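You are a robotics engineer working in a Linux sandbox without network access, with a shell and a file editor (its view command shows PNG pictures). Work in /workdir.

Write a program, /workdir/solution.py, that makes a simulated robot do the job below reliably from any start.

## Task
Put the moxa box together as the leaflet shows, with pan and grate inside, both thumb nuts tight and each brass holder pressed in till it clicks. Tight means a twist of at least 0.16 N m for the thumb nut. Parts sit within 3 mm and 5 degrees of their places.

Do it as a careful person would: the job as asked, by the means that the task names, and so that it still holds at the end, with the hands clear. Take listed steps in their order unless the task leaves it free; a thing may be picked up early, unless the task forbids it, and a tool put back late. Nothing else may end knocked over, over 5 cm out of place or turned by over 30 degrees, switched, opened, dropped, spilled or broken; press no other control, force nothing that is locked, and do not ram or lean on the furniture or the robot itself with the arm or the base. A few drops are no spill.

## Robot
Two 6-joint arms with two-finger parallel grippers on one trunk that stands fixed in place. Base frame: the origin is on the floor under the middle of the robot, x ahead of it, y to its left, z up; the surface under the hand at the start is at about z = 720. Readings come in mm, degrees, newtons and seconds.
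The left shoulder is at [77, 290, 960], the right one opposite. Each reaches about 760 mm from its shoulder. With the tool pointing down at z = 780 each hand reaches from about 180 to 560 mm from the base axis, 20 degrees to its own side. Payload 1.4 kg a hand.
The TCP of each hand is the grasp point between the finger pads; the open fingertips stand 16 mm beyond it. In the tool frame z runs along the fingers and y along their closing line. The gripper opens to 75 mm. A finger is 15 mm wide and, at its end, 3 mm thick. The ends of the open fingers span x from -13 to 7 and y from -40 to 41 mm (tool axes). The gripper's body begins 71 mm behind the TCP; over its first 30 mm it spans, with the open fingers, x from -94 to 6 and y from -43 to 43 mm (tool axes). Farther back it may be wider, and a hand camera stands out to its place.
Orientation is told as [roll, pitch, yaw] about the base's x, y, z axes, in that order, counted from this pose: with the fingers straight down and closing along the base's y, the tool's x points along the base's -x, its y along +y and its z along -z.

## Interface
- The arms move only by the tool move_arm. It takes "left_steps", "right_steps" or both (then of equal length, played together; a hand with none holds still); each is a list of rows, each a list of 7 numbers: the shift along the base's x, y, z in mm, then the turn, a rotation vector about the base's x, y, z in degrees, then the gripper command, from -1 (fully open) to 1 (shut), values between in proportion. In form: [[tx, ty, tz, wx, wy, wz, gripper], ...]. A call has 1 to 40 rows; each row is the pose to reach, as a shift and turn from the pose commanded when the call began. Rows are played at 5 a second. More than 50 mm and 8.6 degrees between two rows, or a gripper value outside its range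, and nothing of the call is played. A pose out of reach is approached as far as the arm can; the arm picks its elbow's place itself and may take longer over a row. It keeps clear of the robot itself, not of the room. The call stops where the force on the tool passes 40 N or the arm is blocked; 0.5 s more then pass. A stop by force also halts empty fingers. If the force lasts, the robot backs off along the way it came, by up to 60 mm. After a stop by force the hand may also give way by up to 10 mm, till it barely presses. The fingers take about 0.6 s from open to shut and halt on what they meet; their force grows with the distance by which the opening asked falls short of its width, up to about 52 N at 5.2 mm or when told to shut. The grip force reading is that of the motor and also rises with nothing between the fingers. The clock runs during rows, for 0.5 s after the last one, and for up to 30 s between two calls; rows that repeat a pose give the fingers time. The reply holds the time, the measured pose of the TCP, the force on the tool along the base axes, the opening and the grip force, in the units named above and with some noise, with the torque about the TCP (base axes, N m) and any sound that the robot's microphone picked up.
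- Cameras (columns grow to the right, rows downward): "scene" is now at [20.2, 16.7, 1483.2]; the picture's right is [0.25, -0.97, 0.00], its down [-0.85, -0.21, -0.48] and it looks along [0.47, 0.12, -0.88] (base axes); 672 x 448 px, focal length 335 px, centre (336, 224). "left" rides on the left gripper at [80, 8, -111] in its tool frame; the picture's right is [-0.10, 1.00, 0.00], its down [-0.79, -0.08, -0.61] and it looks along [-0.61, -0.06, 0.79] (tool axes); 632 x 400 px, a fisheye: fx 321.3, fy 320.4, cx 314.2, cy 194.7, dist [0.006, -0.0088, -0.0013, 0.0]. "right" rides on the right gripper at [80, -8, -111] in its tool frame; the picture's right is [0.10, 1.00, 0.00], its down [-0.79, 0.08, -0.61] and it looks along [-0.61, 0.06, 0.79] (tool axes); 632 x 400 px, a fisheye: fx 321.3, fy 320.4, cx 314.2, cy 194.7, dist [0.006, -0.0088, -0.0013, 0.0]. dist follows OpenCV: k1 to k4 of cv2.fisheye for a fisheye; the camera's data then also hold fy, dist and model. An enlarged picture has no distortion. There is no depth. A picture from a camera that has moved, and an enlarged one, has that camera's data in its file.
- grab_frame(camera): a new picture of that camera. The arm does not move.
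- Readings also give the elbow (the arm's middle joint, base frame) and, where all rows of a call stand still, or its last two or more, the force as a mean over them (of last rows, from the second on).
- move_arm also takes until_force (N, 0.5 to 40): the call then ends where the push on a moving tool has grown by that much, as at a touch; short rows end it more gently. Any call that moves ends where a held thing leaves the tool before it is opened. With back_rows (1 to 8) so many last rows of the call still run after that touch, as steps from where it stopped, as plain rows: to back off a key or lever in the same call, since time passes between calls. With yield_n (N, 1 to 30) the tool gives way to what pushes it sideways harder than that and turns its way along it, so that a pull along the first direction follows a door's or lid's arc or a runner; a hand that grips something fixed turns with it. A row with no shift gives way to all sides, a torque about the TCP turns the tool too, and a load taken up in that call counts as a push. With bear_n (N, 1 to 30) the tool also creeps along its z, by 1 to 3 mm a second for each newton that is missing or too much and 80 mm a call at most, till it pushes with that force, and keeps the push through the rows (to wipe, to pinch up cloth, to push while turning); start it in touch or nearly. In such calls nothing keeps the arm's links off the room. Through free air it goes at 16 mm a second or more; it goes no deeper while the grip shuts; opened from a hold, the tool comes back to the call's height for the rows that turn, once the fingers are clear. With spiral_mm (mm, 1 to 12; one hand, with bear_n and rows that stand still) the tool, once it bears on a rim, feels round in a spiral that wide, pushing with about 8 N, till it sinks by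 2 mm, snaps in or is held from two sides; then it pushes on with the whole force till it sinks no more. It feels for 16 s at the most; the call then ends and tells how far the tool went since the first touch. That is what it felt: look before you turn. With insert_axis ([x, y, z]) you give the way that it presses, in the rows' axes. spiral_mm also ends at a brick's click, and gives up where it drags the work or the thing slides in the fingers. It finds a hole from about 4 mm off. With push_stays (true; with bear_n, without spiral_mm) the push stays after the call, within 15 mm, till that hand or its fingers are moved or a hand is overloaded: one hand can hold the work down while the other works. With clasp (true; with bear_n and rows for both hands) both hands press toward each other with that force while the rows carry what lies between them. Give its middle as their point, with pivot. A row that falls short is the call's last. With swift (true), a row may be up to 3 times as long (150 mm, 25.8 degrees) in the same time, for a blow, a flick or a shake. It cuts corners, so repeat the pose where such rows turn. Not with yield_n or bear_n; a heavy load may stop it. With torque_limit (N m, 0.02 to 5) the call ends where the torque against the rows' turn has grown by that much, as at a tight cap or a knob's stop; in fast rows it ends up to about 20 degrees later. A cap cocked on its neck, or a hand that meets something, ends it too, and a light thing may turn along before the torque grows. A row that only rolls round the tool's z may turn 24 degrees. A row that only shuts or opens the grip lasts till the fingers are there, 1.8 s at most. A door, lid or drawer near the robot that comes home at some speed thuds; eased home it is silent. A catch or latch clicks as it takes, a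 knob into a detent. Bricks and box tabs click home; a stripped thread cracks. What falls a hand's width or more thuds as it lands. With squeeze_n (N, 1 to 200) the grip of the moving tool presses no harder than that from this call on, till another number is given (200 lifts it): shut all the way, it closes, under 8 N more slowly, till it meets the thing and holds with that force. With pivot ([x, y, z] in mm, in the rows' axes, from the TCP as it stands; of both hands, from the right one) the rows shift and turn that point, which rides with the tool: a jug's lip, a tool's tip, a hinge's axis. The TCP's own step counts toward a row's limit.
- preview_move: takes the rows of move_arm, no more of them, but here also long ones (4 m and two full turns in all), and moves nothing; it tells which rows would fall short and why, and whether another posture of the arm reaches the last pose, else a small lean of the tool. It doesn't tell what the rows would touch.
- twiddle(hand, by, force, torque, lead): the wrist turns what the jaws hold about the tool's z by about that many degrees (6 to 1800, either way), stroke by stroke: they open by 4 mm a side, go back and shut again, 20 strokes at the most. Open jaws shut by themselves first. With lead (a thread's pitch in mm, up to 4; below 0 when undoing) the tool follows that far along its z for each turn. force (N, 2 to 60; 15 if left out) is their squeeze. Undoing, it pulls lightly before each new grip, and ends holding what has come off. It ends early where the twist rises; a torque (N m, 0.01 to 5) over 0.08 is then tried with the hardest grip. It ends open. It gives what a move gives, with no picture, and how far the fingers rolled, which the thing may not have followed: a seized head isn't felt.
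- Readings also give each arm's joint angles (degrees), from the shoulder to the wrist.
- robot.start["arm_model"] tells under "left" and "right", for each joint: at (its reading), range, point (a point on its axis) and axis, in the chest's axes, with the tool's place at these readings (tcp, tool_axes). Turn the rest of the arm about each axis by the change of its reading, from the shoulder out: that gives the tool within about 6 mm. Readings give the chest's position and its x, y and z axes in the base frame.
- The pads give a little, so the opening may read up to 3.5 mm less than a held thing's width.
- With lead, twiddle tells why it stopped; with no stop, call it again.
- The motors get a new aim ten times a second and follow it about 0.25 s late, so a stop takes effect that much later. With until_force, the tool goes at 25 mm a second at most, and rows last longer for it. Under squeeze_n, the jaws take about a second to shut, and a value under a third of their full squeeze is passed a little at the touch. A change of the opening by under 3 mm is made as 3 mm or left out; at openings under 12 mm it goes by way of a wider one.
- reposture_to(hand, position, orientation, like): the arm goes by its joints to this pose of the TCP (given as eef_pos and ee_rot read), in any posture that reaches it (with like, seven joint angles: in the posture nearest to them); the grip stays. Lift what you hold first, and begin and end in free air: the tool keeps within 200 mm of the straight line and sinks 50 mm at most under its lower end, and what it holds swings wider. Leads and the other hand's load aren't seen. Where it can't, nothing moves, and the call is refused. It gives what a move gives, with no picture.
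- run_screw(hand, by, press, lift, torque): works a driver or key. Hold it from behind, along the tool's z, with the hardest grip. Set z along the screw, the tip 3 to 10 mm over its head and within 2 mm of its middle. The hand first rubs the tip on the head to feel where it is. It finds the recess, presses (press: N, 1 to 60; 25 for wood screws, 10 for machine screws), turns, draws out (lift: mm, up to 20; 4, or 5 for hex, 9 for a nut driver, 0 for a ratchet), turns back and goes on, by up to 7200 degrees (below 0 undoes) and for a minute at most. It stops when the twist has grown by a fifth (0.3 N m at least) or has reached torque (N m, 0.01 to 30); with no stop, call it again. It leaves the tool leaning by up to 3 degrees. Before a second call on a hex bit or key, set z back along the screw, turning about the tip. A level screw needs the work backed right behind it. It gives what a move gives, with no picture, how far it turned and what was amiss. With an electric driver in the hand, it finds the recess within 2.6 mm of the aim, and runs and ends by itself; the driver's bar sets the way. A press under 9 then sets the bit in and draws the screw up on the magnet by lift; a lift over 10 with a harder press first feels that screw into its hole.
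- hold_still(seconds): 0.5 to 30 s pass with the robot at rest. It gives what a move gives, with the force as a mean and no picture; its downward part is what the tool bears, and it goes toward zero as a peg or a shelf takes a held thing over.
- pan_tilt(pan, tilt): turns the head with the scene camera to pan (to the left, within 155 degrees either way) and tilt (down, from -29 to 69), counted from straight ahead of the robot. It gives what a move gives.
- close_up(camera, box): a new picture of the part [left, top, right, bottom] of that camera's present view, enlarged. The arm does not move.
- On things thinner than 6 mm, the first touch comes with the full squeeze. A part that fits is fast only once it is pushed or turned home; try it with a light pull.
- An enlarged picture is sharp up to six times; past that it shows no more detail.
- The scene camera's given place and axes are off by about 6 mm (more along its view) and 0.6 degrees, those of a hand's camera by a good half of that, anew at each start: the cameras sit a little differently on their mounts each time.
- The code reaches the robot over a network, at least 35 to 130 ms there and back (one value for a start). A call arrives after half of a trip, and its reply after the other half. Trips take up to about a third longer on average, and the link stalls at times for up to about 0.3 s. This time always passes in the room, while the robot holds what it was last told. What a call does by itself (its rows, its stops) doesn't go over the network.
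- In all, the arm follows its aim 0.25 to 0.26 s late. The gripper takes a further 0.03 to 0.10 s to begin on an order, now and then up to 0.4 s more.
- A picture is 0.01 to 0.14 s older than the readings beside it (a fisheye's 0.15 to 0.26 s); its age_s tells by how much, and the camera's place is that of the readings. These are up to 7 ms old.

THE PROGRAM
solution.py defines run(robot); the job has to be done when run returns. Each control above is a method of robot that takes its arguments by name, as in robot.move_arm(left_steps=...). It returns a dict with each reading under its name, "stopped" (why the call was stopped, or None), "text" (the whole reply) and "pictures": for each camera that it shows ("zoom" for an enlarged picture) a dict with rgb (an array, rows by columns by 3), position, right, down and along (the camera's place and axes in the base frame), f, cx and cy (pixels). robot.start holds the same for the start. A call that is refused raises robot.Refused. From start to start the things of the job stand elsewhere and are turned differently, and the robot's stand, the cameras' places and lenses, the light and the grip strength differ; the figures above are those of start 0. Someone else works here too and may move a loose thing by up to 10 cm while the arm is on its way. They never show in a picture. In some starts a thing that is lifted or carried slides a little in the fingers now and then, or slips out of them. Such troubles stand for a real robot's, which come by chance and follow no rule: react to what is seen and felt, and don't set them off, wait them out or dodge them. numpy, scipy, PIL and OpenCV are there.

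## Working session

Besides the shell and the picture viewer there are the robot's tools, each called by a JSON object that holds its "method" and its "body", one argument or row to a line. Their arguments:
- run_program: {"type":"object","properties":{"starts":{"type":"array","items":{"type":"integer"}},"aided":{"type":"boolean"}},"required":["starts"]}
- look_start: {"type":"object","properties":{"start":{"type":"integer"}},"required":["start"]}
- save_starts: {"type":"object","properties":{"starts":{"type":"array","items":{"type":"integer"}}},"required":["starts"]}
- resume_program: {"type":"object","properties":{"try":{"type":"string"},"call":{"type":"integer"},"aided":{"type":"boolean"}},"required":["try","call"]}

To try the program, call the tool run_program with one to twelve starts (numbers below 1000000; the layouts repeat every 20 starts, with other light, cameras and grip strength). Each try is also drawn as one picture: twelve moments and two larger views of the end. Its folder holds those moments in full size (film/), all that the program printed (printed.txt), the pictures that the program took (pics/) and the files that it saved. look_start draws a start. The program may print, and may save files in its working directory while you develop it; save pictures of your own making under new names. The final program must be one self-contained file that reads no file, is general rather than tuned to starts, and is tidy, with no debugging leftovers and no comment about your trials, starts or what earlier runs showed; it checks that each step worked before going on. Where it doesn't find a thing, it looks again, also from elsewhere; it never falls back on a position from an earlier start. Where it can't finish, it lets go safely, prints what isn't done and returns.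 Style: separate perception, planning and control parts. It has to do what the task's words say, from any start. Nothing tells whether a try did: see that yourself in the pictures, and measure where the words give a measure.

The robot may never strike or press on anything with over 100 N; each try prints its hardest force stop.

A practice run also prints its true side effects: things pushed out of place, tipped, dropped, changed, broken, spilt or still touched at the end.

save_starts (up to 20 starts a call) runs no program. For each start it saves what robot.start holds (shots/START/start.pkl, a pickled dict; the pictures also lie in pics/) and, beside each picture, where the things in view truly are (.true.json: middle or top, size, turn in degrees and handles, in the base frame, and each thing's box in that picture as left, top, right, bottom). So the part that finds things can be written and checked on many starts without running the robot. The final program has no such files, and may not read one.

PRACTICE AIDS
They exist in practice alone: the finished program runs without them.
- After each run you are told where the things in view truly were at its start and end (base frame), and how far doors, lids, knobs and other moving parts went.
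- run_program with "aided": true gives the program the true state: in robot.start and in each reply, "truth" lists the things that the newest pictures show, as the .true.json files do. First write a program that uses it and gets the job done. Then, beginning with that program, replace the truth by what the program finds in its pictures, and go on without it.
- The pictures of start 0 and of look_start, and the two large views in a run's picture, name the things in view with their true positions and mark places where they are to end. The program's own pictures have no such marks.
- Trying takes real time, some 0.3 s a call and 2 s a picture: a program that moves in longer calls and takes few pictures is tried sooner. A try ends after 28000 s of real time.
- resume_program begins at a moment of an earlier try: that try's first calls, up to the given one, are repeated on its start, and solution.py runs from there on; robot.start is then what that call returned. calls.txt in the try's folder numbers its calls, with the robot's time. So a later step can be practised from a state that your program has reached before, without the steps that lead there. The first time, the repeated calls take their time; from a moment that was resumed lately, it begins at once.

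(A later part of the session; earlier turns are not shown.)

```bash
cd /workdir; cat src/50_planning.py
```

```text
# ======================================================================================
# Planning: grips
# ======================================================================================

@dataclass(frozen=True)
class Handle:
    """A round stretch of a part that the pads can bear on, in heights above the end that is down."""
    width: float
    low: float
    high: float
    tips: tuple                 # how far down the fingertips may go
    squeeze: float = 200        # no limit
    flipped: bool = False       # whether the part's top is the end that is down


HANDLES = {PAN: [Handle(16, 2, 18, (6,))], GRATE: [Handle(16, 4, 18, (7,))], LID: [Handle(22, 10, 36, (15,))],
           NUT: [Handle(24.6, 0, 16, (3.5, 8)), Handle(24.6, 2, 18, (3.5, 8), flipped=True)],
           HOLDER: [Handle(31, 18, 32, (20.5, 15)), Handle(24, 14, 31, (17,), flipped=True)],
           STICK: [Handle(18, 0, 90, (62,), 12), Handle(18, 0, 90, (62,), 12, flipped=True)]}
PAD_POINTS = [(-1, 0, 9), (1, 0, 13)]       # where a part's axis may cross the pads (tool axes)
APPROACH_GAP, RELEASE_GAP = 6.0, 4.0        # between an open finger and the part
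SPINS = rad(np.arange(0, 360, 15))


@dataclass(eq=False)
class Grip:
    """A way to hold a part."""
    handle: Handle
    hold: np.ndarray            # the part's pose in the tool's axes
    lean: float                 # between the fingers and the part's axis, in degrees
    cost: float

    def tool(self, part, spin=0.0):
        """The tool's pose at a part, turned about the part's axis."""
        return part.pose @ pose(rot_z(spin)) @ inv(self.hold)

    def spin_of(self, part, T):
        """The spin that brings the tool nearest to a pose."""
        R = part.pose[:3, :3].T @ T[:3, :3] @ self.hold[:3, :3]
        return np.arctan2(R[1, 0] - R[0, 1], R[0, 0] + R[1, 1])


def end_over_end(shape):
    return pose(rot_y(np.pi), UP * shape.height)


@functools.cache
def grips(shape):
    """The grips that have the fingers on either side of a part's axis, with enough of it on the pads."""
    found, widest = [], 115 if shape is HOLDER else 90 if shape.round else 70
    for handle, pad, lean in itertools.product(HANDLES[shape], PAD_POINTS, range(-widest, widest + 1, 5)):
        R = aimed(0, rad(lean))
        end_up = end_over_end(shape) if handle.flipped else np.eye(4)
        for tips in handle.tips:
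            drop = -((np.array([(7, 0, 16), (-5, 0, 16)]) - pad) @ R[2]).min()
            T = pose(R, UP * (tips + drop) - R @ pad)
            x, _, z = apply(inv(T), np.outer(np.arange(handle.low, handle.high, 0.5), UP)).T
            bearing = 0.5 * np.sum((x < 6) & (z < 15) & (z > -5) & (x > z - 19.5))
            hold = inv(end_up @ T)
            if bearing >= 4 and Body(shape, hold).distance(hand_balls(handle.width + 1)[0]).min() > 0:
                found.append(Grip(handle, hold, lean, 0.12 * max(0, 10 - bearing) + 0.012 * abs(lean - 25)))
    return found


# ======================================================================================
# Planning: room and reach
# ======================================================================================

def gaps(points, radii, bodies):
    """How near some balls come to each body that is anywhere near them."""
    middle = points.mean(0)
    reach = norm(points - middle, axis=1).max() + np.max(radii) + 30
    return np.array([np.min(body.distance(points) - radii) for body in bodies if body.distance(middle) < reach] + [99])


def hand_gaps(T, width, bodies):
    centres, radii = hand_balls(round(width))
    return gaps(apply(T, centres), radii, bodies)


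def crowding(T, width, bodies):
    """The cost of how near the hand comes to things."""
    room = hand_gaps(T, width, bodies)
    return np.inf if room.min() < 1.2 else 0.1 * np.maximum(8 - room, 0).sum()


def strain(arm, T, rise):
    """The cost of an arm's posture at a tool pose, which it has to leave by rising."""
    q = arm.model.rough_joints(T)
    slack = arm.linkage.slack(q)
    if slack > rad(2):
        risen = arm.model.rough_joints(shifted(T, UP * rise))
        slack = min(slack, arm.linkage.slack(risen) + rad(4))
    close_by = T[0, 3] < 400 or norm(T[:2, 3] - arm.linkage.neighbour.outline.centre) < 330
    if slack <= rad(2) or close_by and min(arm.linkage.room(q), arm.linkage.room(risen)) < 8:
        return np.inf
    shyness = sum(2 * np.exp(-(norm(T[:3, 3] - S[:3, 3]) / 30) ** 2 - (norm(T[:3, :3] - S[:3, :3]) / 0.5) ** 2)
                  for S in arm.setbacks)
    return 3 * max(0, 1 - slack / rad(25)) ** 2 + 0.25 * (q[4] ** 2 + q[5] ** 2 / 2) + shyness


def cheapest(options, further_cost):
    """The best of (cost, choice) pairs, where a further cost is slow to work out; or (inf, None)."""
    best = (np.inf, None)
    for cost, choice in sorted(options, key=lambda option: option[0]):
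        if cost >= best[0]:
            break
        best = min(best, (cost + further_cost(choice), choice), key=lambda option: option[0])
    return best


@dataclass(eq=False)
class Stop:
    """A pose of the hand at which it takes or leaves a part."""
    tool: np.ndarray
    cost: float
    width: float
    obstacles: list

    def crowding(self):
        return crowding(self.tool, self.width, self.obstacles)


def stops(arm, grip, part, spins, gap, rise, obstacles):
    """The poses in reach at which the hand has a part in a grip, by the index of their spin."""
    tools = [grip.tool(part, spin) for spin in spins]
    costs = [strain(arm, T, rise) if T[2, 2] < -0.3 else np.inf for T in tools]
    return {k: Stop(T, cost, grip.handle.width + 2 * gap, [part, *obstacles])
            for k, (T, cost) in enumerate(zip(tools, costs)) if cost < np.inf}


def pick_stops(scene, arm, grip, part):
    levelled_y = part.at(pose(rot_z(heading(part.axis)) @ rot_y(part.tilt), part.pose[:3, 3]))
    return stops(arm, grip, levelled_y if part.shape.round else part, SPINS, APPROACH_GAP, 50, scene.bodies(part))


def seat_stops(scene, arm, grip, seat, spins, *but):
    goal = scene.goal(seat)
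    if grip.handle.flipped:
        goal = goal.at(goal.pose @ end_over_end(goal.shape))
    return stops(arm, grip, goal, spins, RELEASE_GAP, seat.hover, scene.bodies(*but))


# ======================================================================================
# Planning: which arm takes a part, how, and where to
# ======================================================================================

SHARED = np.array([400.0, 30, TABLE_HEIGHT])        # both arms reach round here with ease


@dataclass(eq=False)
class Transfer:
    """An arm takes a part to a seat or, with no seat, to where it is easier to take."""
    arm: "Arm"
    part: Body
    grip: Grip
    pick: Stop
    drop: Stop
    seat: Seat = None

    def crowding(self):
        return self.pick.crowding if self.pick.crowding == np.inf else self.pick.crowding + self.drop.crowding


def transfers(scene, arms, part, drops_of, seat=None):
    """All pairs of a pick and a drop, with their costs; a plate has to keep its heading or turn half round."""
    for arm, grip in itertools.product(arms, grips(part.shape)):
        picks = pick_stops(scene, arm, grip, part)
        for (k, drop), (i, pick) in itertools.product(drops_of(arm, grip) if picks else [], picks.items()):
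            if part.shape.round or (i - k) % (len(SPINS) // 2) == 0:
                yield grip.cost + pick.cost + 1.5 * drop.cost, Transfer(arm, part, grip, pick, drop, seat)


def to_seat(scene, arms, part, seat):
    """The best transfer that brings a part to a seat in one go, with its cost."""
    def drops_of(arm, grip):
        usable = grip.lean >= 10 and (part.shape is STICK or not grip.handle.flipped)
        return seat_stops(scene, arm, grip, seat, SPINS, part).items() if usable else []

    return cheapest(transfers(scene, arms, part, drops_of, seat), Transfer.crowding)


def free_spots(scene, part):
    """The part as it would stand on free places of the board: where both arms reach, and near each."""
    others = scene.bodies(part, scene.booth, scene.board)
    spots = [part.at(scene.pose @ pose(at=(x, y, 14))) for x in (-120, -90, -60) for y in range(-390, 391, 30)]
    free = [spot for spot in spots if scene.board.distance(spot.skin * [1, 1, 0] + UP * spot.pose[2, 3]).max() < 5
            and gaps(spot.skin, 0, others).min() > (20 if part.shape in PLATES else 35)]
    anchors = SHARED + [(0, 0, 0), (0, 70, 0), (-100, -270, 0), (-100, 230, 0)] if free else []
    return list(dict.fromkeys(min(free, key=lambda spot: norm(spot.middle - anchor)) for anchor in anchors))


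def righting_cost(scene, arms, part):
    """How hard it is to take a lying part so that it can then be stood up."""
    steep = [grip for grip in grips(part.shape) if grip.lean in (-45, 55) and not grip.handle.flipped]
    return min((stop.cost + stop.crowding + (grip.lean < 0) for arm, grip in itertools.product(arms, steep)
                for stop in stops(arm, grip, part, [0.0, np.pi], APPROACH_GAP, 50, scene.bodies()).values()), default=6)


def to_board(scene, arms, part):
    """The best transfer that sets a part down on the board, as near to upright as the hand can turn it."""
    spots, others = free_spots(scene, part), scene.bodies(part)
    tilts = {0: 0, 9: 0.3, 18: 0.9, 81: 3, 95: 3.2, 108: 3.5, 180: 7} | ({27: 1.3} if part.shape is NUT else {})

    @functools.cache
    def laid(spot, azimuth, tilt):
        R = rot_z(rad(azimuth)) @ rot_y(rad(tilt))
        return rested(scene, part.at(pose(R, spot.middle - R @ part.shape.middle)), part)

    @functools.cache
    def what_follows(spot, azimuth, tilt):
        if 45 < abs(tilt) < 135:
            return min(righting_cost(scene, arms, laid(spot, azimuth, np.sign(tilt) * 85)), 6)
        return norm(spot.middle - SHARED) / 150

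    def tilted_drops(arm, grip):
        for tilt in [sign * tilt for tilt in tilts for sign in (1, -1)[:1 + (0 < tilt < 180)]]:
            lean = wrap(grip.lean - tilt + 180 * grip.handle.flipped, 360)
            for spot, azimuth in itertools.product(spots, range(0, 360, 30)) if -36 < lean < 46 else []:
                for stop in stops(arm, grip, laid(spot, azimuth, tilt), [0.0], RELEASE_GAP, 50, others).values():
                    stop.cost += tilts[abs(tilt)] + what_follows(spot, azimuth, tilt)
                    yield 0, stop

    def flat_drops(arm, grip):
        return [item for spot in spots for item in stops(arm, grip, spot, SPINS, RELEASE_GAP, 50, others).items()]

    return cheapest(transfers(scene, arms, part, tilted_drops if part.shape.round else flat_drops), Transfer.crowding)


def to_stand(scene, arms, stick):
    """The best transfer that brings a stick to the empty stand that is handiest, and handier than its own."""
    for stand in sorted(scene.stands, key=lambda stand: -stand.middle[1]):
        if stand is scene.stand_of(stick):
            break
        if all(scene.stand_of(other) is not stand for other in scene.loose):
            cost, way = to_seat(scene, arms, stick, Seat(STICK, apply(inv(scene.box.pose), stand.pose[:3, 3]), 18))
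            if way:
                return cost, way
    return np.inf, None


def next_transfer(scene, arms, seat):
    """What to do next to fill a seat, or None where no part can be taken."""
    def awkwardness(part):
        return 4 * (scene.loose[part] < SURE) + round(part.tilt / 1.2) + norm(part.middle - arms[0].linkage.base) / 500

    for part in sorted((part for part in scene.loose if part.shape is seat.shape), key=awkwardness):
        _, direct = to_seat(scene, arms, part, seat)
        if direct and direct.grip.cost + direct.pick.cost + direct.pick.crowding < 3:
            return direct
        at_ease = part.shape.round and part.tilt < 0.2 and norm((part.middle - SHARED)[:2]) < 100
        _, detour = (0, None) if direct and at_ease else (to_stand if part.shape is STICK else to_board)(scene, arms, part)
        if direct and (not detour or detour.pick.cost + detour.pick.crowding > direct.pick.cost + direct.pick.crowding - 1.5):
            return direct
        if detour:
            return detour
    return None


def to_finish(scene, arms, seat):
    """The best way to take hold of a part that is in its seat, or None."""
    options = [(grip.cost + stop.cost, Transfer(arm, seat.part, grip, stop, stop, seat))
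               for arm, grip in itertools.product(arms, grips(seat.shape)) if grip.lean >= 10 and not grip.handle.flipped
               for stop in pick_stops(scene, arm, grip, seat.part).values()]
    return cheapest(options, Transfer.crowding)[1]


def to_turn(scene, arms, seat):
    """The hold on a nut from which the hand can turn it farthest, clockwise, and that angle; or (None, 0)."""
    nut, pace = scene.goal(seat, 1.5), rad(7.5)
    spins, best = np.arange(np.pi, -np.pi, -pace), (0, None, 0)
    for arm, grip in itertools.product(arms, grips(NUT)):
        if 15 <= grip.lean <= 45 and not grip.handle.flipped:
            found = stops(arm, grip, nut, spins, APPROACH_GAP, 50, scene.bodies(seat.part))
            free = [k for k, stop in found.items() if stop.cost < 2.3 and stop.crowding < 2.5]
            run = max(np.split(free, np.flatnonzero(np.diff(free) > 1) + 1), key=len)
            run = run[max(0, len(run) - 21) // 2:][:21]
            worth = len(run) - 8 * grip.cost
            if len(run) > 4 and worth > best[0]:
                best = (worth, Transfer(arm, nut, grip, found[run[0]], found[run[-1]], seat), pace * (len(run) - 1))
    return best[1:]


# ======================================================================================
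# Planning: paths
# ======================================================================================

def ramp(arm, a, b, speed=1.0):
    """Joint rows from a to b that start and end gently; speed is a share of the fastest."""
    probes = [arm.linkage.tool(a + t * (b - a)) for t in np.linspace(0, 1, 7)]
    steps = np.array([step_between(A, B, A[:3, 3]) for A, B in zip(probes, probes[1:])])
    rows = 6 * max(norm(steps[:, :3], axis=1).max() / 45, norm(steps[:, 3:], axis=1).max() / rad(8)) / speed
    pace = np.ones(int(np.ceil(rows)) + 1)
    pace[[0, -1]] = 0.5
    return [a + t * (b - a) for t in np.cumsum(pace) / pace.sum()]


def in_short_steps(arm, a, b):
    """Joint rows after a up to b: b alone, unless that is a longer step than the robot takes."""
    A = arm.linkage.tool(a)
    step = step_between(A, arm.linkage.tool(b), A[:3, 3])
    if norm(step[:3]) < 49 and norm(step[3:]) < rad(8.5):
        return [b]
    return in_short_steps(arm, a, (a + b) / 2) + in_short_steps(arm, (a + b) / 2, b)


def next_feel(misses):
    """Where to try next, from where a seat is thought to be, after the part has landed on its rim at these."""
    spots = np.array(list(itertools.product(np.arange(-4, 4.1, 0.5), repeat=2)))
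    odds = (1 + (spots ** 2).sum(1) / 8) ** -3
    for miss in misses:
        odds *= 1 - 0.85 * np.exp(-((spots - miss[:2]) ** 2).sum(1) / 1.8)
    return np.r_[spots[odds.argmax()], 0]


def room_at(arm, q, width, bodies):
    """How far the hand, and what it holds, are from the nearest thing."""
    T = arm.model.tool(q)
    room = min(hand_gaps(T, width, bodies).min(), arm.linkage.room(q) + 20)
    return min(room, gaps(apply(T, arm.held.skin), 0, bodies).min()) if arm.held else room


def lifted(arm, q, height):
    """The joints with the tool raised to a height; it draws in where the arm ends, and leans where the wrist does."""
    T = arm.model.tool(q)
    inward = unit((arm.linkage.base - T[:3, 3]) * [1, 1, 0])
    for back in range(0, 121, 15):
        raised_q = arm.model.joints(shifted(T, UP * max(height - T[2, 3], 0) + back * inward))
        if raised_q is not None and raised_q[2] > arm.linkage.KINK + rad(10):
            return arm.linkage.within_stops(raised_q)
    return q


def route(arm, goal, width, bodies):
    """The corners of the lowest clear path to some joints, or of the clearest."""
    start, best = arm.joints, (-np.inf, None)
    wanted = min(22, *(room_at(arm, q, width, bodies) - 3 for q in (start, goal)))
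    lowest = min(arm.model.tool(q)[2, 3] for q in (start, goal))
    for height in lowest + np.arange(0, 280, 30):
        corners = [start, lifted(arm, start, height), lifted(arm, goal, height), goal]
        room = np.inf
        for leg, (a, b) in enumerate(zip(corners, corners[1:])):
            for t in spread(norm(b - a), 0.04):
                needed = wanted if leg != 1 else min(22, wanted + 100 * norm(b - a) * min(t, 1 - t))
                room = min(room, room_at(arm, a + t * (b - a), width, bodies) - needed)
        best = max(best, (room, corners[1:]), key=lambda option: option[0])
        if room >= 0:
            break
    return best[1]


def run_up(arm, q, bodies):
    """From how far off each joint sets out for the last stretch, so that it comes from one side."""
    T = arm.linkage.tool(q)
    up = np.linalg.lstsq(arm.linkage.jacobian(q, T[:3, 3]), [0, 0, 12, 0, 0, 0], rcond=None)[0]
    size = np.clip(abs(up), rad(1.1), rad(8))

    def cost(lead):
        room = room_at(arm, q + lead, arm.width, bodies)
        return norm(arm.linkage.tool(q + lead)[:2, 3] - T[:2, 3]) + 4 * max(0, 10 - room)

    return min((size * [a, *np.where(up[1:4] < 0, -1, 1), b, 1] for a in (1, -1) for b in (1, -1)), key=cost)


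def parking(board_y, side):
    """Where a hand waits, out of the other's way and of the head's view."""
    azimuth, y = (20, board_y + 330) if side == "left" else (-10, board_y - 490)
    return pose(aimed(rad(azimuth), rad(10)), (230, y, 1030))


def lookouts(scene, arm):
    """Poses from which a hand's camera sees its side of the table, and past the box."""
    side = arm.linkage.outward
    poses = [pose(aimed(rad(side * azimuth), rad(lean)), apply(scene.pose, (x, side * y - 100 * (side < 0), 230)))
             for x, y, azimuth, lean in ((-60, 250, 0, 35), (-110, 40, -15, 20), (90, 170, -25, 50), (90, 50, -10, 45))]
    return [T for T in poses if strain(arm, T, 0) < np.inf]


def tips_clear(T, part):
    """How far the hand has to rise from a pose for its fingertips to be over a part."""
    near = part.skin[norm((part.skin - T[:3, 3])[:, :2], axis=1) < 35]
    return near[:, 2].max() + 3 - apply(T, [(7, 0, 16), (-5, 0, 16)])[:, 2].min()
```

```bash
cd /workdir; cat src/60_control.py src/65_skills.py
```

```text
# ======================================================================================
# Control: one arm
# ======================================================================================

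class Mishap(Exception):
    """A step didn't work; the job looks again and goes on from what it then finds."""


@contextlib.contextmanager
def reported():
    """Tells of a mishap, and goes on."""
    try:
        yield
    except Mishap as mishap:
        print(mishap)


class Arm:
    """Moves an arm to true poses, allowing for its soft, sticky joints."""
    FRICTION = rad([0.1, 0.3, 0.13, 0.2, 0.15, 0.1])        # how far each joint stays behind its command
    EASE = (1, 0.8, 0.6, 0.45, 0.33, 0.24, 0.16, 0.1, 0.05, 0.02, 0)

    def __init__(self, robot, side):
        self.robot, self.side, self.linkage = robot, side, Linkage(side)
        self.read(robot.start)
        self.commanded, self.opening = self.joints, self.width
        self.adrift = False         # a stop leaves the robot's command unknown by some millimetres
        self.lag = np.zeros(6)      # the command less the reading, at the end of a descent
        self.sounds = ""
        self.setbacks = []          # tool poses at which the present step has failed before
        self.grip = self.held = None        # how it holds a part, and that part in the tool's axes
        self.model = Calibration(self.linkage,
                                 inv(self.linkage.tool(self.joints)) @ View(robot.start["pictures"][side]).given)
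        self.camera = HandCamera(robot, self)

    def read(self, reply):
        R = Rotation.from_euler("xyz", reply[self.side + "_ee_rot"], degrees=True).as_matrix() @ DOWN
        self.joints = self.linkage.solve(pose(R, reply[self.side + "_eef_pos"]))
        self.width, self.reply = reply[self.side + "_width"], reply

    def twist(self, about):
        """The torque with which the tool turns something clockwise about an upright axis, in N m."""
        force, torque = self.reply[self.side + "_contact_force"], self.reply[self.side + "_wrist_torque"]
        return torque[2] + np.cross(self.tool[:3, 3] - about, force)[2] / 1000

    @property
    def tool(self):
        return self.model.tool(self.joints)

    @property
    def load(self):
        """The held part, where it now is."""
        return self.held and self.held.at(self.tool @ self.held.pose)

    def play(self, path, opening=None, **options):
        """Commands rows of joints. Returns why the robot stopped them, or None."""
        self.opening = float(np.clip(self.opening if opening is None else opening, 0, OPEN))
        path = [self.linkage.within_stops(q) for q in path]
        path = [q for a, b in zip([self.commanded, *path], path) for q in in_short_steps(self, a, b)]
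        for first in range(0, len(path), 40):
            origin, chunk = self.linkage.tool(self.commanded), path[first:first + 40]
            steps = [step_between(origin, self.linkage.tool(q), origin[:3, 3]) for q in chunk]
            rows = [[*map(float, np.r_[step[:3], deg(step[3:]), 1 - 2 * self.opening / OPEN])] for step in steps]
            try:
                self.read(self.robot.move_arm(**{self.side + "_steps": rows}, **options))
            except self.robot.Refused as refusal:
                return str(refusal)
            stopped = self.reply["stopped"] or ("out of reach" if "out of reach" in self.reply["text"] else None)
            self.commanded = self.joints if stopped else chunk[-1]
            self.sounds += str(self.reply.get("heard") or "")
            if stopped:
                self.adrift = True
                return stopped
        return None

    def run(self, path, opening=None, **options):
        """Plays rows that nothing should stop."""
        stopped = self.play(path, opening, **options)
        if stopped:
            raise Mishap(f"the {self.side} arm was stopped: {stopped}")

    def resume(self):
        """After a stop, and in free air: gives the robot a command that is known again."""
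        if self.adrift:
            T = self.linkage.tool(self.commanded)
            angles = Rotation.from_matrix(T[:3, :3] @ DOWN).as_euler("xyz", degrees=True)
            try:
                self.read(self.robot.reposture_to(hand=self.side, position=T[:3, 3].tolist(),
                                                  orientation=angles.tolist(),
                                                  like=self.reply[self.side + "_joint angles"]))
                self.adrift = False
            except self.robot.Refused:
                self.commanded = self.joints

    def through(self, corners, speed=1.0):
        """Rows from the present command through these joints."""
        corners = [self.commanded, *corners]
        return [q for a, b in zip(corners, corners[1:]) if norm(b - a) > 1e-4 for q in ramp(self, a, b, speed)]

    def command(self, T):
        """The command that brings the tool down to a true pose."""
        q = self.model.joints(T)
        if q is None:
            raise Mishap(f"a pose is out of the {self.side} arm's reach")
        if self.held:
            q = self.pushing(q, apply(T, self.held.middle), np.r_[WEIGHTS[self.held.shape] * UP, 0, 0, 0])
        return q + self.lag

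    def travel(self, T, bodies, opening=None):
        """Goes to a pose by a clear path, and comes to rest."""
        width = max(self.width, opening or 0)
        path = self.through(route(self, self.command(T) - self.lag, width, bodies))
        self.run([*path, *[path[-1] if path else self.commanded] * 2], opening)

    def rise(self, by):
        """Goes straight up from where the tool is, slowly at first."""
        start, height = self.joints, self.tool[2, 3]
        kept = (self.commanded - start) * [1, 0, 0, 0, 1, 1]
        steps = [step for step in (3, 7, 12, 18, 26, 36, 48, 63, 80, 100) if step < by - 2]
        path = itertools.accumulate((*steps, by, by), lambda q, step: lifted(self, q, height + step), initial=start)
        self.run(self.through([start + kept])[:-1] + [q + kept for q in path])

    def settle(self, T, point, bodies, tolerance=0.6, tries=3):
        """Eases down on a pose from just above it, till a point that rides with the tool is true."""
        lead = run_up(self, self.command(T) - self.lag, bodies)
        self.lag = -np.sign(lead) * self.FRICTION
        for _ in range(tries):
            goal = self.command(T)
            self.run(self.through([goal + lead], 0.5) + [goal + share * lead for share in self.EASE])
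            error = step_between(self.tool, T, point)
            if max(norm(error[:2]), abs(error[2]) / 2, 60 * norm(error[3:])) < tolerance:
                break
            miss = self.model.joints(T) - self.joints
            self.lag = np.clip(self.lag + miss - 0.5 * miss.clip(-rad(0.4), rad(0.4)), -rad(3), rad(3))
        return error

    def descend(self, T, depth, step=3.0):
        """Rows that go straight down from a pose."""
        count = int(np.ceil(depth / step))
        return [self.command(shifted(T, -UP * depth * (k + 1) / count)) for k in range(count)]

    def pushing(self, q, point, wrench):
        """The command that makes the tool push and twist (N, N mm) at a point, where it is held at q."""
        return q + self.linkage.jacobian(q, point).T @ wrench / self.linkage.STIFFNESS

    def shut(self, squeeze):
        self.run([self.commanded] * (3 if squeeze > 100 else 6), 0.0, squeeze_n=squeeze)

    def open(self, opening):
        self.held = self.grip = None
        self.run([self.commanded] * 3, opening)

    def close_on(self, shape, grip, hold):
        """Notes a part that lay at hold (tool axes) before the pads took it into their middle."""
        axis = hold[:3, 2]
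        on_pads = hold[:3, 3] + axis * (((0, 0, 9) - hold[:3, 3]) @ axis)
        hold = shifted(turned(hold, rot_between(axis, unit(axis * [1, 0, 1])), on_pads), -on_pads * [0, 1, 0])
        self.grip, self.held = replace(grip, hold=hold), Body(shape, hold)
        self.check_grip()

    def hold(self, part):
        """Notes where the held part was seen."""
        self.held = part.at(inv(self.tool) @ part.pose)
        self.grip = replace(self.grip, hold=self.held.pose)

    @contextlib.contextmanager
    def trying(self, T):
        """Notes a tool pose as a setback if what is done there fails."""
        try:
            yield
        except Mishap:
            self.setbacks.append(T)
            raise

    def spans(self, handle):
        """Whether the fingers are as far apart as they are on a handle; their pads give a little."""
        return -4.5 < self.width - handle.width < 2.5

    def check_grip(self):
        if not self.spans(self.grip.handle):
            raise Mishap(f"the {self.held.shape.name} isn't in the fingers as it should be")


# ======================================================================================
# Control: taking, setting down and seating parts
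# ======================================================================================

def look(scene, arm):
    """Takes a picture with a hand's camera, and learns from it where the hand is."""
    whole = arm.camera.frame()
    arm.camera.learn_pose([whole], scene, arm.load)
    return whole


def close_in(scene, arm, T, clear):
    """Brings the open fingers down on either side of a part, from some height over a pose."""
    above = shifted(T, UP * clear)
    arm.settle(above, above[:3, 3], scene.bodies(), 1.0)
    arm.run([*arm.descend(above, clear, 4), arm.command(T)])
    miss = arm.tool[:3, 3] - T[:3, 3]
    if norm(miss[:2]) > 4 or miss[2] > 5:
        raise Mishap(f"the {arm.side} fingers met something on their way down")
    if abs(miss[2]) > 1.5:
        arm.run([arm.command(shifted(T, -UP * miss[2]))] * 2)


def hover(scene, way):
    """Goes to where the hand's camera sees a part and the open fingers are over it; returns the picture."""
    way.arm.travel(shifted(way.pick.tool, UP * (tips_clear(way.pick.tool, way.part) + 28)), scene.bodies(), way.pick.width)
    return look(scene, way.arm)


def take(scene, way):
    """Picks a loose part up as planned, after a close look at it."""
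    arm, grip = way.arm, way.grip
    part = find_again(scene, arm.camera, hover(scene, way), way.part)
    del scene.loose[way.part]
    if not part:
        scene.phantoms.append(way.part)
        raise Mishap(f"the {way.part.shape.name} isn't where it was")
    scene.loose[part] = CONFIRMED
    if way.seat and scene.sits_in(way.seat, part):
        raise Mishap(f"the {part.shape.name} is in its seat already")
    T = grip.tool(part, grip.spin_of(part, way.pick.tool))
    change = step_between(way.pick.tool, T, T[:3, 3])
    if norm(change[:3]) > 12 or norm(change[3:]) > rad(15) or hand_gaps(T, way.pick.width, scene.bodies()).min() < 0:
        raise Mishap(f"the {part.shape.name} lies otherwise than it seemed")
    close_in(scene, arm, T, tips_clear(T, part))
    hold = inv(arm.tool) @ part.pose
    del scene.loose[part]
    arm.shut(grip.handle.squeeze)
    arm.close_on(part.shape, grip, hold)
    way.pick.tool = T


def measure_held(scene, arm, *with_it):
    """Looks how the part sits in the hand; returns the views, which show the other bodies too."""
    whole = look(scene, arm)
    part = see_held(scene, arm.camera, [whole], 4)
    if part:
        arm.hold(part)
    views = close_views(arm.camera, whole, arm.load, *with_it)
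    part = see_held(scene, arm.camera, views, 2)
    if not part:
        raise Mishap(f"the {arm.held.shape.name} doesn't show in the hand")
    arm.hold(part)
    return views


def aim(scene, arm, seat, near):
    """The tool's pose at which the held part is in its seat."""
    goal = scene.goal(seat)
    if arm.grip.handle.flipped:
        goal = goal.at(goal.pose @ end_over_end(goal.shape))
    spin = arm.grip.spin_of(goal, near)
    return arm.grip.tool(goal, spin if goal.shape.round else np.pi * round(spin / np.pi))


FEELS = 16                      # how often the mouth of a seat is felt for
DRIFT = 1.2                     # a descending hand runs so much farther out than one at rest


def enter(scene, arm, seat, near):
    """Brings the held part down into its seat; where it lands on the rim, it tries a little aside."""
    arm.travel(shifted(aim(scene, arm, seat, near), UP * seat.hover), scene.bodies())
    arm.check_grip()
    misses, drift = [], DRIFT * unit((near[:3, 3] - arm.linkage.base) * [1, 1, 0])
    for k in range(FEELS):
        measure_held(scene, arm, scene.goal(seat))
        home, feel = aim(scene, arm, seat, near), next_feel(misses)
        foot = apply(inv(home), scene.goal(seat, seat.proud).pose[:3, 3])
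        above = shifted(home, feel - drift + UP * (seat.depth + 4))
        arm.settle(above, apply(above, foot), scene.bodies(), *((1.0, 2) if k else (0.6, 3)))
        short = lower(arm, shifted(home, feel - drift + UP * seat.proud), seat.depth - seat.proud)
        arm.check_grip()
        if short < -3.5 and seat.shape is STICK:
            raise Mishap("the moxa stick has swung aside in the fingers")
        if short < 2.5:
            return
        misses.append((apply(arm.tool, foot) - apply(home, foot)) * [1, 1, 0])
        drift += 0.4 * (misses[-1] - feel).clip(-2, 2)
        arm.rise(max(above[2, 3] - arm.tool[2, 3], 4) + 14)
    raise Mishap(f"the {seat.shape.name} doesn't go in")


def lower(arm, T, rim=0.0):
    """Goes straight down to a pose, in stages, till the held part rests; returns how far short it stays.

    Once the part is past a rim, at some height over the pose, it may be pushed harder.
    """
    aimed_at = arm.tool[2, 3] - T[2, 3]
    while aimed_at > -6:
        stage = min(13, aimed_at + 6)
        arm.run(arm.descend(shifted(T, UP * aimed_at), stage, 2.2))
        aimed_at, short = aimed_at - stage, arm.tool[2, 3] - T[2, 3]
        if short > aimed_at + (5.5 if short > max(rim - 4, 2.5) else 12):
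            break
    return arm.tool[2, 3] - T[2, 3]


def let_go(arm, width, rise):
    """Eases the arm, opens the fingers a little from a width and goes straight up."""
    arm.run(arm.through([arm.joints]))
    arm.open(width + 2 * RELEASE_GAP)
    arm.rise(rise)


def look_at_seat(scene, arm, seat):
    """The part in or at a seat as it shows from over it, and from higher up if it seems amiss; or None."""
    seen = see_seated(scene, arm.camera, look(scene, arm), seat)
    if not seen or not scene.sits_in(seat, seen):
        arm.rise(25)
        seen = see_seated(scene, arm.camera, look(scene, arm), seat)
    return seen


def set_down(scene, arm, T):
    """Leaves the held part on what is under it, with the tool about at a pose."""
    arm.travel(shifted(T, UP * (55 if arm.held.shape is STICK else 30)), scene.bodies())
    above = shifted(T, UP * 8)
    arm.settle(above, above[:3, 3], scene.bodies(), 2.0, 2)
    lower(arm, T)
    let_go(arm, arm.grip.handle.width, max(tips_clear(arm.tool, arm.load), 15) + 25)


def put_down(scene, arm):
    """Lowers the held part onto whatever is right under it."""
    skin = arm.load.skin
    lower(arm, shifted(arm.tool, -UP * (skin[:, 2] - scene.heights(skin)).min()))


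def stage(scene, way):
    """Sets the held part down on the board, from where it is easier to take."""
    arm, planned = way.arm, way.part.at(way.drop.tool @ way.grip.hold)
    arm.travel(shifted(way.drop.tool, UP * 30), scene.bodies())
    arm.check_grip()
    measure_held(scene, arm)
    lowest = apply(way.drop.tool, arm.held.skin)[:, 2].min()
    set_down(scene, arm, shifted(way.drop.tool, UP * (planned.skin[:, 2].min() - lowest)))


# ======================================================================================
# Control: pressing a holder in, and tightening a nut
# ======================================================================================

PRESSES = (21, 26, 30, 33)
LIGHT_SQUEEZE = 17              # the pads then slip on a nut before its thread comes to harm
SEATED_TWIST, LEAST_TWIST, FIRM_TWIST = 0.13, 0.24, 0.30        # N m


def press(arm, point):
    """Presses the holder in the fingers straight down, harder each time; returns whether it is fast.

    That shows in its click or, where none was heard, in that it bears a light pull.
    """
    rest, T = arm.joints, arm.tool

    def clicked():
        return "snap" in arm.sounds or "click" in arm.sounds

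    for force in PRESSES:
        hard = arm.pushing(rest, point, np.r_[-force * UP, 0, 0, 0])
        if clicked() or arm.play([*arm.through([hard], 0.6), hard, hard, *ramp(arm, hard, rest, 0.8)]):
            break
    if clicked():
        return True
    arm.rise(11)
    came_up = arm.tool[2, 3] - T[2, 3]
    arm.run(arm.descend(shifted(T, UP * 11), 14))
    return came_up < 4 and force == PRESSES[-1]


def round_nut(way, angles, push=0.0):
    """Rows that turn the hand clockwise about a nut's axis, by these angles from where a stroke begins."""
    arm, about = way.arm, way.part.middle
    return [arm.pushing(arm.command(turned(way.pick.tool, rot_z(-angle), about)), about, np.r_[-push * UP, 0, 0, 0])
            for angle in angles]


def twist_firmly(way, sweep):
    """Twists a nut in small steps with the full grip. Returns whether it is tight, and how far the hand turned."""
    most = 0.0
    way.arm.shut(200)
    for angle in np.arange(rad(3), min(sweep, rad(45)), rad(3)):
        way.arm.run(round_nut(way, [angle] * 4))
        most = max(most, way.arm.twist(way.part.middle))
        if most > FIRM_TWIST or angle > rad(14) and most < 0.09:
            break
    return most > LEAST_TWIST, angle


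def tighten(way, sweep):
    """Runs a nut down its stud, stroke by stroke, and tightens it; the open fingers are round it."""
    arm, seat, bearing = way.arm, way.seat, None
    for _ in range(int(2 * np.pi * (seat.proud / PITCH + 2) / sweep) + 4):
        tight, angle = twist_firmly(way, sweep) if bearing or not seat.proud else (False, 0.0)
        if tight:
            return
        arm.shut(LIGHT_SQUEEZE)
        if not arm.spans(way.grip.handle):
            raise Mishap("the thumb nut isn't between the fingers")
        stroke = np.linspace(angle, sweep, 2 + int((sweep - angle) / rad(7.5)))
        limit = {"torque_limit": SEATED_TWIST} if seat.proud < 0.6 * PITCH else {}
        bearing = arm.play(round_nut(way, stroke, 2.0), **limit)
        if bearing and "torque" not in bearing:
            raise Mishap(f"the {arm.side} arm was stopped: {bearing}")
        angle = wrap(way.grip.spin_of(way.part, way.pick.tool) - way.grip.spin_of(way.part, arm.tool))
        seat.turned += angle
        back = round_nut(way, np.linspace(angle, 0, 2 + int(abs(angle) / rad(7.5))))
        arm.run([*arm.through(back[:1]), back[0], *back, back[-1]], way.pick.width)
        if arm.adrift:
            arm.commanded = (arm.commanded + arm.joints + arm.lag) / 2
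    raise Mishap("the thumb nut doesn't come tight")
```

```bash
cd /workdir; cat src/70_job.py; cat dev/harness.py; cat dev/brief.sh dev/tight.py dev/firm.py
```

```text
# ======================================================================================
# The job
# ======================================================================================

TRIES = 12                      # for each seat; a part that has to be turned over takes a few


class Job:
    """Fills the seats in the leaflet's order; after each step or mishap it looks, and plans anew."""

    def __init__(self, robot):
        self.robot = robot
        self.arms = [Arm(robot, side) for side in ("left", "right")]
        self.head = HeadCamera(robot, self.arms)
        self.scene = None
        self.amiss = False          # whether a mishap may have left a hand among the things
        self.errand = None          # the transfer that a hand is in the middle of

    def park(self):
        """Takes the hands out of the way."""
        for arm, other in zip(self.arms, self.arms[::-1]):
            T = parking(self.scene.pose[1, 3] if self.scene else 120.0, arm.side)
            other.linkage.keep_off(T[:3, 3])
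            if norm(arm.tool[:3, 3] - T[:3, 3]) > 40:
                arm.travel(T, self.scene.bodies() if self.scene else [])
            arm.resume()

    def find_scene(self):
        """Finds the board with the head's camera."""
        self.park()
        for pan, tilt in ((9, 57), (9, 50), (20, 57), (-2, 57), (9, 64)):
            self.robot.pan_tilt(pan=pan, tilt=tilt)
            board = find_board(self.head.frame())
            if board is not None:
                self.scene = Scene(board)
                self.park()
                self.robot.pan_tilt(pan=float(0.8 * deg(heading(board[:3, 3] - [0, 20, 0]))), tilt=57)
                if self.head.learn_pose(self.scene):
                    return
        self.scene = None
        raise Mishap("the work board doesn't show")

    def get_bearings(self):
        """Finds the things, and where the cameras and hands truly are."""
        self.find_scene()
        survey(self.scene, self.head)
        for arm in self.arms:
            side = arm.linkage.outward
            for y, azimuth, lean, opening in ((130, 40, 30, 45), (40, 10, 15, 23)):
                at = (410, self.scene.pose[1, 3] + side * y - 130 * (side < 0), 930)
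                arm.travel(pose(aimed(rad(-side * azimuth), rad(lean)), at), self.scene.bodies(), opening)
                whole = arm.camera.frame()
                arm.camera.learn_mount(whole)
                arm.camera.learn_pose([arm.camera.placed(whole)], self.scene)
            self.park()

    def look_around(self, shape):
        """Looks for a part with the hands' cameras, also where the head can't see."""
        for arm in self.arms:
            for T in lookouts(self.scene, arm):
                arm.travel(T, self.scene.bodies(), OPEN)
                whole = look(self.scene, arm)
                search(self.scene, arm.camera, whole, [whole])
                if any(part.shape is shape and match > SURE for part, match in self.scene.loose.items()):
                    return self.park()
            self.park()

    def fetch(self, seat):
        """Brings a part to a seat, or a step nearer to it."""
        scene, seat.turned = self.scene, 0.0
        survey(scene, self.head)
        if not any(part.shape is seat.shape and match > SURE for part, match in scene.loose.items()):
            self.look_around(seat.shape)
        if scene.adopt(seat):
            return
        way = next_transfer(scene, self.arms, seat)
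        if not way:
            raise Mishap(f"no {seat.shape.name} is found where a hand can take it")
        with way.arm.trying(way.pick.tool):
            take(scene, way)
            self.errand = way
            way.arm.rise(45)
            way.arm.check_grip()
        with way.arm.trying(way.drop.tool):
            self.insert(way) if way.seat else stage(scene, way)
        self.errand = None

    def unload(self, way):
        """After a mishap with a part in the hand: puts it back, or looks whether it has fallen into its seat."""
        scene, arm, seat = self.scene, way.arm, way.seat
        arm.run([arm.commanded] * 5)
        if arm.width > 5:
            arm.rise(40)
            set_down(scene, arm, way.pick.tool)
        elif seat in scene.seats and norm((arm.tool - way.drop.tool)[:2, 3]) < 30:
            arm.rise(15)
            arm.open(way.pick.width)
            seen = look_at_seat(scene, arm, seat)
            if seen:
                scene.loose[seen] = CONFIRMED
                scene.adopt(seat)

    def insert(self, way):
        """Sets the held part into its seat, lets go and looks that it is there."""
        scene, arm, seat = self.scene, way.arm, way.seat
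        arm.sounds = ""
        enter(scene, arm, seat, way.drop.tool)
        scene.put(seat)
        arm.held = None
        seat.fast = seat.shape is HOLDER and press(arm, seat.part.middle)
        let_go(arm, way.grip.handle.width, tips_clear(arm.tool, seat.part) + 25)
        if seat in scene.seats:
            self.check(arm, seat)

    def check(self, arm, seat):
        """Looks at a part in its seat; where it shows to be amiss, it counts as loose again."""
        scene = self.scene
        seen = look_at_seat(scene, arm, seat)
        if seen and seat.shape is NUT and not (seat.fast and seat.turned > rad(1800)):
            over = seen.pose[2, 3] - scene.goal(seat).pose[2, 3]
            if abs(over - seat.proud) > 3:
                seat.fast, seat.turned = False, 2 * np.pi * max(NUT_TRAVEL - over, 0) / PITCH
        if seat.fast or seen and scene.sits_in(seat, seen):
            return scene.put(seat, seen)
        if seen:
            seat.part, scene.loose[seen] = None, CONFIRMED
            raise Mishap(f"the {seat.shape.name} doesn't sit right")
        self.park()
        if self.strayed(seat):
            raise Mishap(f"the {seat.shape.name} isn't in its seat")

    def strayed(self, seat):
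        """Whether the part that was left in a seat shows elsewhere; the seat then counts as empty."""
        scene, part = self.scene, seat.part
        seat.part = None
        survey(scene, self.head)
        if not scene.adopt(seat) and not scene.all_found(seat.shape):
            seat.part = part
            scene.loose = {body: match for body, match in scene.loose.items() if match > SURE}
        return not seat.part

    def finish(self, seat):
        """Tightens a nut, or presses a holder, that is in its seat."""
        scene = self.scene
        way, sweep = to_turn(scene, self.arms, seat) if seat.shape is NUT else (to_finish(scene, self.arms, seat), 0)
        if not way:
            raise Mishap(f"no hand can work on the {seat.shape.name}")
        arm = way.arm
        if any(other is not arm and other.tool[2, 3] < 980 for other in self.arms):
            self.park()
        hover(scene, way)
        if any(other.setbacks for other in self.arms):
            self.check(arm, seat)
            hover(scene, way)
        with arm.trying(way.pick.tool):
            close_in(scene, arm, way.pick.tool, tips_clear(way.pick.tool, seat.part))
            if seat.shape is NUT:
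                tighten(way, sweep)
            else:
                arm.sounds = ""
                arm.shut(way.grip.handle.squeeze)
                if not press(arm, seat.part.middle):
                    raise Mishap("the brass holder doesn't click")
        seat.fast = True
        let_go(arm, way.grip.handle.width, tips_clear(arm.tool, seat.part) + 25)
        self.check(arm, seat)

    def withdraw(self):
        """After a mishap: sets down what is held, lets go, and takes the hands up and away."""
        way, self.errand = self.errand, None
        if way and way.arm.held:
            with reported():
                self.unload(way)
        if way and way.arm.held and way.arm.width > 5:
            with reported():
                put_down(self.scene, way.arm)
        for arm in self.arms:
            if arm.held or arm.tool[2, 3] < 980:
                with reported():
                    let_go(arm, arm.width if arm.opening < 1 else arm.opening - 2 * RELEASE_GAP, 55)
        self.park()

    def fill(self, seat):
        """Works on a seat till it is done, or the tries are used up."""
        for _ in range(TRIES):
            try:
                if self.amiss:
                    self.withdraw()
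                self.amiss = False
                if not seat.done:
                    self.finish(seat) if seat.part else self.fetch(seat)
                if seat.done or not seat.part:
                    self.park()
                if seat.done:
                    break
            except Mishap as mishap:
                print(mishap)
                self.amiss = True
        for arm in self.arms:
            arm.setbacks.clear()
        return seat.done

    def last_look(self):
        """Whether the sticks, which nothing holds fast, are all still in their holders."""
        whole = self.head.frame()
        views = [self.head.zoom(whole, np.vstack([part.skin for part in self.scene.seated]), 4)]
        return not any([self.strayed(seat) for seat in self.scene.seats
                        if seat.shape is STICK and not still_there(self.scene, views, seat.part, 0.4)])

    def work(self):
        self.get_bearings()
        for _ in range(3):
            if not all(self.fill(seat) for seat in self.scene.seats) or self.last_look():
                break


def run(robot):
    job = Job(robot)
    with reported():
        job.work()
    with reported():
        job.withdraw()
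    left = [seat.shape.name for seat in job.scene.seats if not seat.done] if job.scene else ["everything"]
    print("Not done: " + ", ".join(left) if left else "The moxa box is put together.")
"""dev only: logging, overlays, checkpoints"""
import sys,os,time,pickle,io,traceback; sys.path.insert(0,'/workdir/dev')
import lib
from util import *
class Spy:
    def __init__(s,robot,n0=0):
        s.r=robot;s.n=n0;s.start=robot.start;s.Refused=robot.Refused;s.truth=[];s.t=robot.start.get('time',0);s.log=open('calls.log','w')
    def __getattr__(s,name):
        f=getattr(s.r,name)
        def g(**k):
            r=f(**k);s.n+=1;s.t=r.get('time',s.t)
            if r.get('truth'): s.truth=r['truth']['things'] if isinstance(r['truth'],dict) else r['truth']
            h='left' if 'left_steps' in k else 'right' if 'right_steps' in k else None
            if h:
                txt=[l for l in r['text'].split('\n') if l.strip() and not l.startswith(('left_','right_','time','chest','head pan','left joints','right joints'))]
                print(s.n,f't{s.t:.1f}',h,len(k[h+'_steps']),{a:b for a,b in k.items() if 'steps' not in a},r[h+'_eef_pos'],r[h+'_ee_rot'],'F',r[h+'_contact_force'],'M',r[h+'_wrist_torque'],'w',r[h+'_width'],r[h+'_finger_force'],r['stopped'] or '',*txt,file=s.log,flush=True)
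            else: print(s.n,name,k,file=s.log,flush=True)
            return r
        return g
SPY=None;JOB=None;K=[0]
def say(*a):
    print(f'[{SPY.n} t{SPY.t:.0f}]',*a,flush=True);print('#',*a,file=SPY.log,flush=True)
def true_err(b):
    key=b.shape.name.split()[-1];tr=SPY.truth
    bd=[t for t in tr if t['name'].endswith('board')]
    if bd: JOB.y0=bd[0]['centre'][1]
    c=[t for t in tr if t['name'].split()[-1]==key]
    if not c or not hasattr(JOB,'y0'): return '?'
    W=pose(at=(488,JOB.y0,720))@inv(JOB.scene.pose);p=apply(W,b.middle);t=min(c,key=lambda t:norm(p-t['centre']))
    return f"err{(p-t['centre']).round(1)} tilt {deg(b.tilt):.1f}/{t['tilt']} yaw {deg(heading((W@b.pose)[:3,0]))-90:.1f}/{t['yaw']}"
def true_of(b):
    key=b.shape.name.split()[-1];c=[t for t in SPY.truth if t['name'].split()[-1]==key]
    if not c or not hasattr(JOB,'y0'): return None
    W=JOB.scene.pose@inv(pose(at=(488,JOB.y0,720)));t=min(c,key=lambda t:norm(b.middle-apply(W,t['centre'])));return apply(W,t['centre']),t['tilt']
def keep(tag,views,*rest):
    import copy;os.makedirs('fits',exist_ok=True);vs=[]
    for v in views:
        v=copy.copy(v);v.rgb=cv2.imencode('.png',v.rgb.astype(np.uint8))[1];v.hidden=cv2.imencode('.png',v.hidden)[1];v.tones=None;vs.append(v)
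    P(open(f'fits/{SPY.n:04d}_{K[0]}_{tag}.pkl','wb')).dump((vs,*rest))
def unkeep(f):
    vs,*rest=U(open(f,'rb')).load()
    for v in vs: v.rgb=cv2.imdecode(v.rgb,1).astype(np.float32);v.hidden=cv2.imdecode(v.hidden,0);v.tones=cv2.GaussianBlur(v.rgb@TONES,(0,0),0.7)
    return (vs,*rest)
def snap(view,bodies,others,tag):
    K[0]+=1;os.makedirs('ov',exist_ok=True)
    draw(view,bodies,others,k=1 if not view.fisheye else 2,name=f'ov/{SPY.n:04d}_{K[0]}_{tag}.jpg')
def wrap_(obj,name,after):
    f=getattr(obj,name);f=getattr(f,'orig',f)
    def g(*a,**k):
        r=f(*a,**k);after(r,*a,**k);return r
    g.orig=f;setattr(obj,name,g)
LAST={}
def install():
    def fb(r,views,body,others,*a,**k): LAST.update(fit=r,views=views,body=body,others=others,args=a)
    wrap_(lib,'fit_body',fb)
    def shown(tag):
        def after(r,*a,**k):
            f=LAST['fit'];b=LAST['body'].at(f.pose);d=step_between(LAST['body'].pose,f.pose,b.middle)
            say(tag,b.shape.name,'OK' if r else 'FAIL',f'm{f.match:.2f} n{f.count:.0f} moved',d[:3].round(1),deg(d[3:]).round(1),true_err(b))
            snap(LAST['views'][0],[b],LAST['others'],tag);keep(tag,LAST['views'],LAST['body'],LAST['others'],LAST['args'],true_of(b))
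        return after
    wrap_(lib,'find_again',shown('find'));wrap_(lib,'see_held',shown('held'));wrap_(lib,'see_seated',shown('seated'))
    wrap_(lib.Arm,'settle',lambda r,arm,*a,**k:say('settle',r[:3].round(1),deg(r[3:]).round(1),'lag',deg(arm.lag).round(1)))
    wrap_(lib.HandCamera,'learn_pose',lambda r,cam,views,scene,held=None:(say('pose',r,'rest',cam.model.state[22:25].round(1),deg(cam.model.state[25:]).round(2)),r or snap(views[0],scene.fixtures,scene.bodies(*scene.fixtures),'pose')))
    from u14 import show
    lib.print=lambda *a:say('MISHAP',*a)
    wrap_(lib,'lower',lambda r,arm,T,*a:say('lower short',round(r,1),(T[:2,3]-arm.tool[:2,3]).round(1)))
    wrap_(lib,'next_feel',lambda r,m:m and say('missed',m[-1][:2].round(1),'next',r[:2]))
    wrap_(lib,'still_there',lambda r,sc,v,b,l:(not r or b in sc.seated) and say('still',r,b.shape.name,b.middle.round(),round(LAST['fit'].match,2)))
    wrap_(lib,'press',lambda r,arm,p:say('press',r,arm.width))
    wrap_(lib,'twist_firmly',lambda r,way,sw:say('firm',r[0],round(deg(r[1])),round(way.arm.twist(way.part.middle),2)))
    wrap_(lib,'to_turn',lambda r,*a:say('TURN',r[0] and show(r[0]),round(deg(r[1]))))
    wrap_(lib,'survey',lambda r,sc,h:say('survey',len(sc.loose),[f'{b.shape.name[-4:]}{b.middle[:2].round()}t{deg(b.tilt):.0f}:{m:.2f}' for b,m in sc.loose.items() if m<lib.SURE]))
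    wrap_(lib.Job,'fill',lambda r,job,seat:(say('FILLED' if r else 'GAVE UP',seat.shape.name),save(str(job.scene.seats.index(seat)))))
    wrap_(lib,'next_transfer',lambda r,*a:say('PLAN',show(r) if r else None))
NAMES={id(v):k for k,v in vars(lib).items() if isinstance(v,(lib.Shape,))}
class P(pickle.Pickler):
    def persistent_id(s,o): return 'robot' if o is SPY else NAMES.get(id(o))
class U(pickle.Unpickler):
    def persistent_load(s,k): return SPY if k=='robot' else getattr(lib,k)
def save(tag,*extra):
    for a in JOB.arms: a.reply={k:v for k,v in a.reply.items() if k!='pictures'}
    P(open(f'ck_{SPY.n}_{tag}.pkl','wb')).dump((JOB,SPY.n,extra));say('CHECKPOINT',tag)
def whole(robot,ck=None,first=0,last=99):
    job,_=begin(robot,ck)
    try:
        if not ck: job.get_bearings();save('b')
        if all(job.fill(s) for s in job.scene.seats[first:last] if not s.done) and last==99: say('LAST LOOK',job.last_look())
        job.withdraw()
        say('RESULT',[int(s.done) for s in job.scene.seats])
    except Exception: say('CRASH',traceback.format_exc())
    print(' '*1400)
def begin(robot,ck=None):
    global SPY,JOB
    SPY=Spy(robot);install()
    if ck:
        JOB,SPY.n,extra=U(open('/workdir/runs/'+ck,'rb')).load()
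        if not hasattr(JOB,'amiss'):
            JOB.amiss=False
            for a in JOB.arms: a.setbacks=[]
            for s in JOB.scene.seats:
                s.fast=s.__dict__.pop('done') and s.shape in (NUT,HOLDER);s.turned=0.
                if s.shape is STICK: s.place=(0,0,5);s.depth=27
        JOB.errand=None
        for a,o in zip(JOB.arms,JOB.arms[::-1]): o.linkage.keep_off(parking(JOB.scene.pose[1,3],a.side)[:3,3])
        return JOB,extra
    JOB=lib.Job(SPY);return JOB,()
#!/bin/bash
# brief.sh RUN : the unusual lines of each start
for d in /workdir/runs/$1*; do echo "=== $(basename $d) $(grep -c '' $d/printed.txt) lines; $(grep -E 'RESULT' $d/printed.txt)"; grep -E "MISHAP|missed|GAVE|firm|FAIL|CRASH|press False|still False|PLAN None|board az|pose False|Error" $d/printed.txt | cut -c1-150; grep -h "heard" $d/calls.log | grep -v "heard: snap" | awk '{print "   call",$1,$2,$(NF-1),$NF}'; done
import sys,re,glob
for d in sorted(glob.glob(f'/workdir/runs/{sys.argv[1]}*')):
    L=open(d+'/printed.txt').read().split('\n');out=[];y=None
    for i,l in enumerate(L):
        if 'seated thumb nut' in l:
            yaw=float(l.split('/')[-1])
            if any('firm True' in k for k in L[i-2:i]): out.append(f"{(y-yaw+180)%360-180:.0f}deg(hand {[k for k in L[i-2:i] if 'firm' in k][0].split('True')[1]})")
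            else: y=yaw
    print(d.split('/')[-1],*out)
import sys,re
for f in sys.argv[1:]:
    L=open(f).read().split('\n')
    for i,l in enumerate(L):
        if l.startswith('# firm True'):
            j=i-1;out=[]
            while 'squeeze_n' not in L[j]:
                m=re.search(r'\] \[[^\]]*, ([-\d.]+)\] F .* M \[[^\]]*, ([-\d.]+)\] w ([\d.]+)',L[j]);out.append(f'{float(m[2]):.2f}({float(m[1]):.0f},{m[3]})');j-=1
            print(f,*out[::-1]);print('    prev',L[j-2][:230])
```

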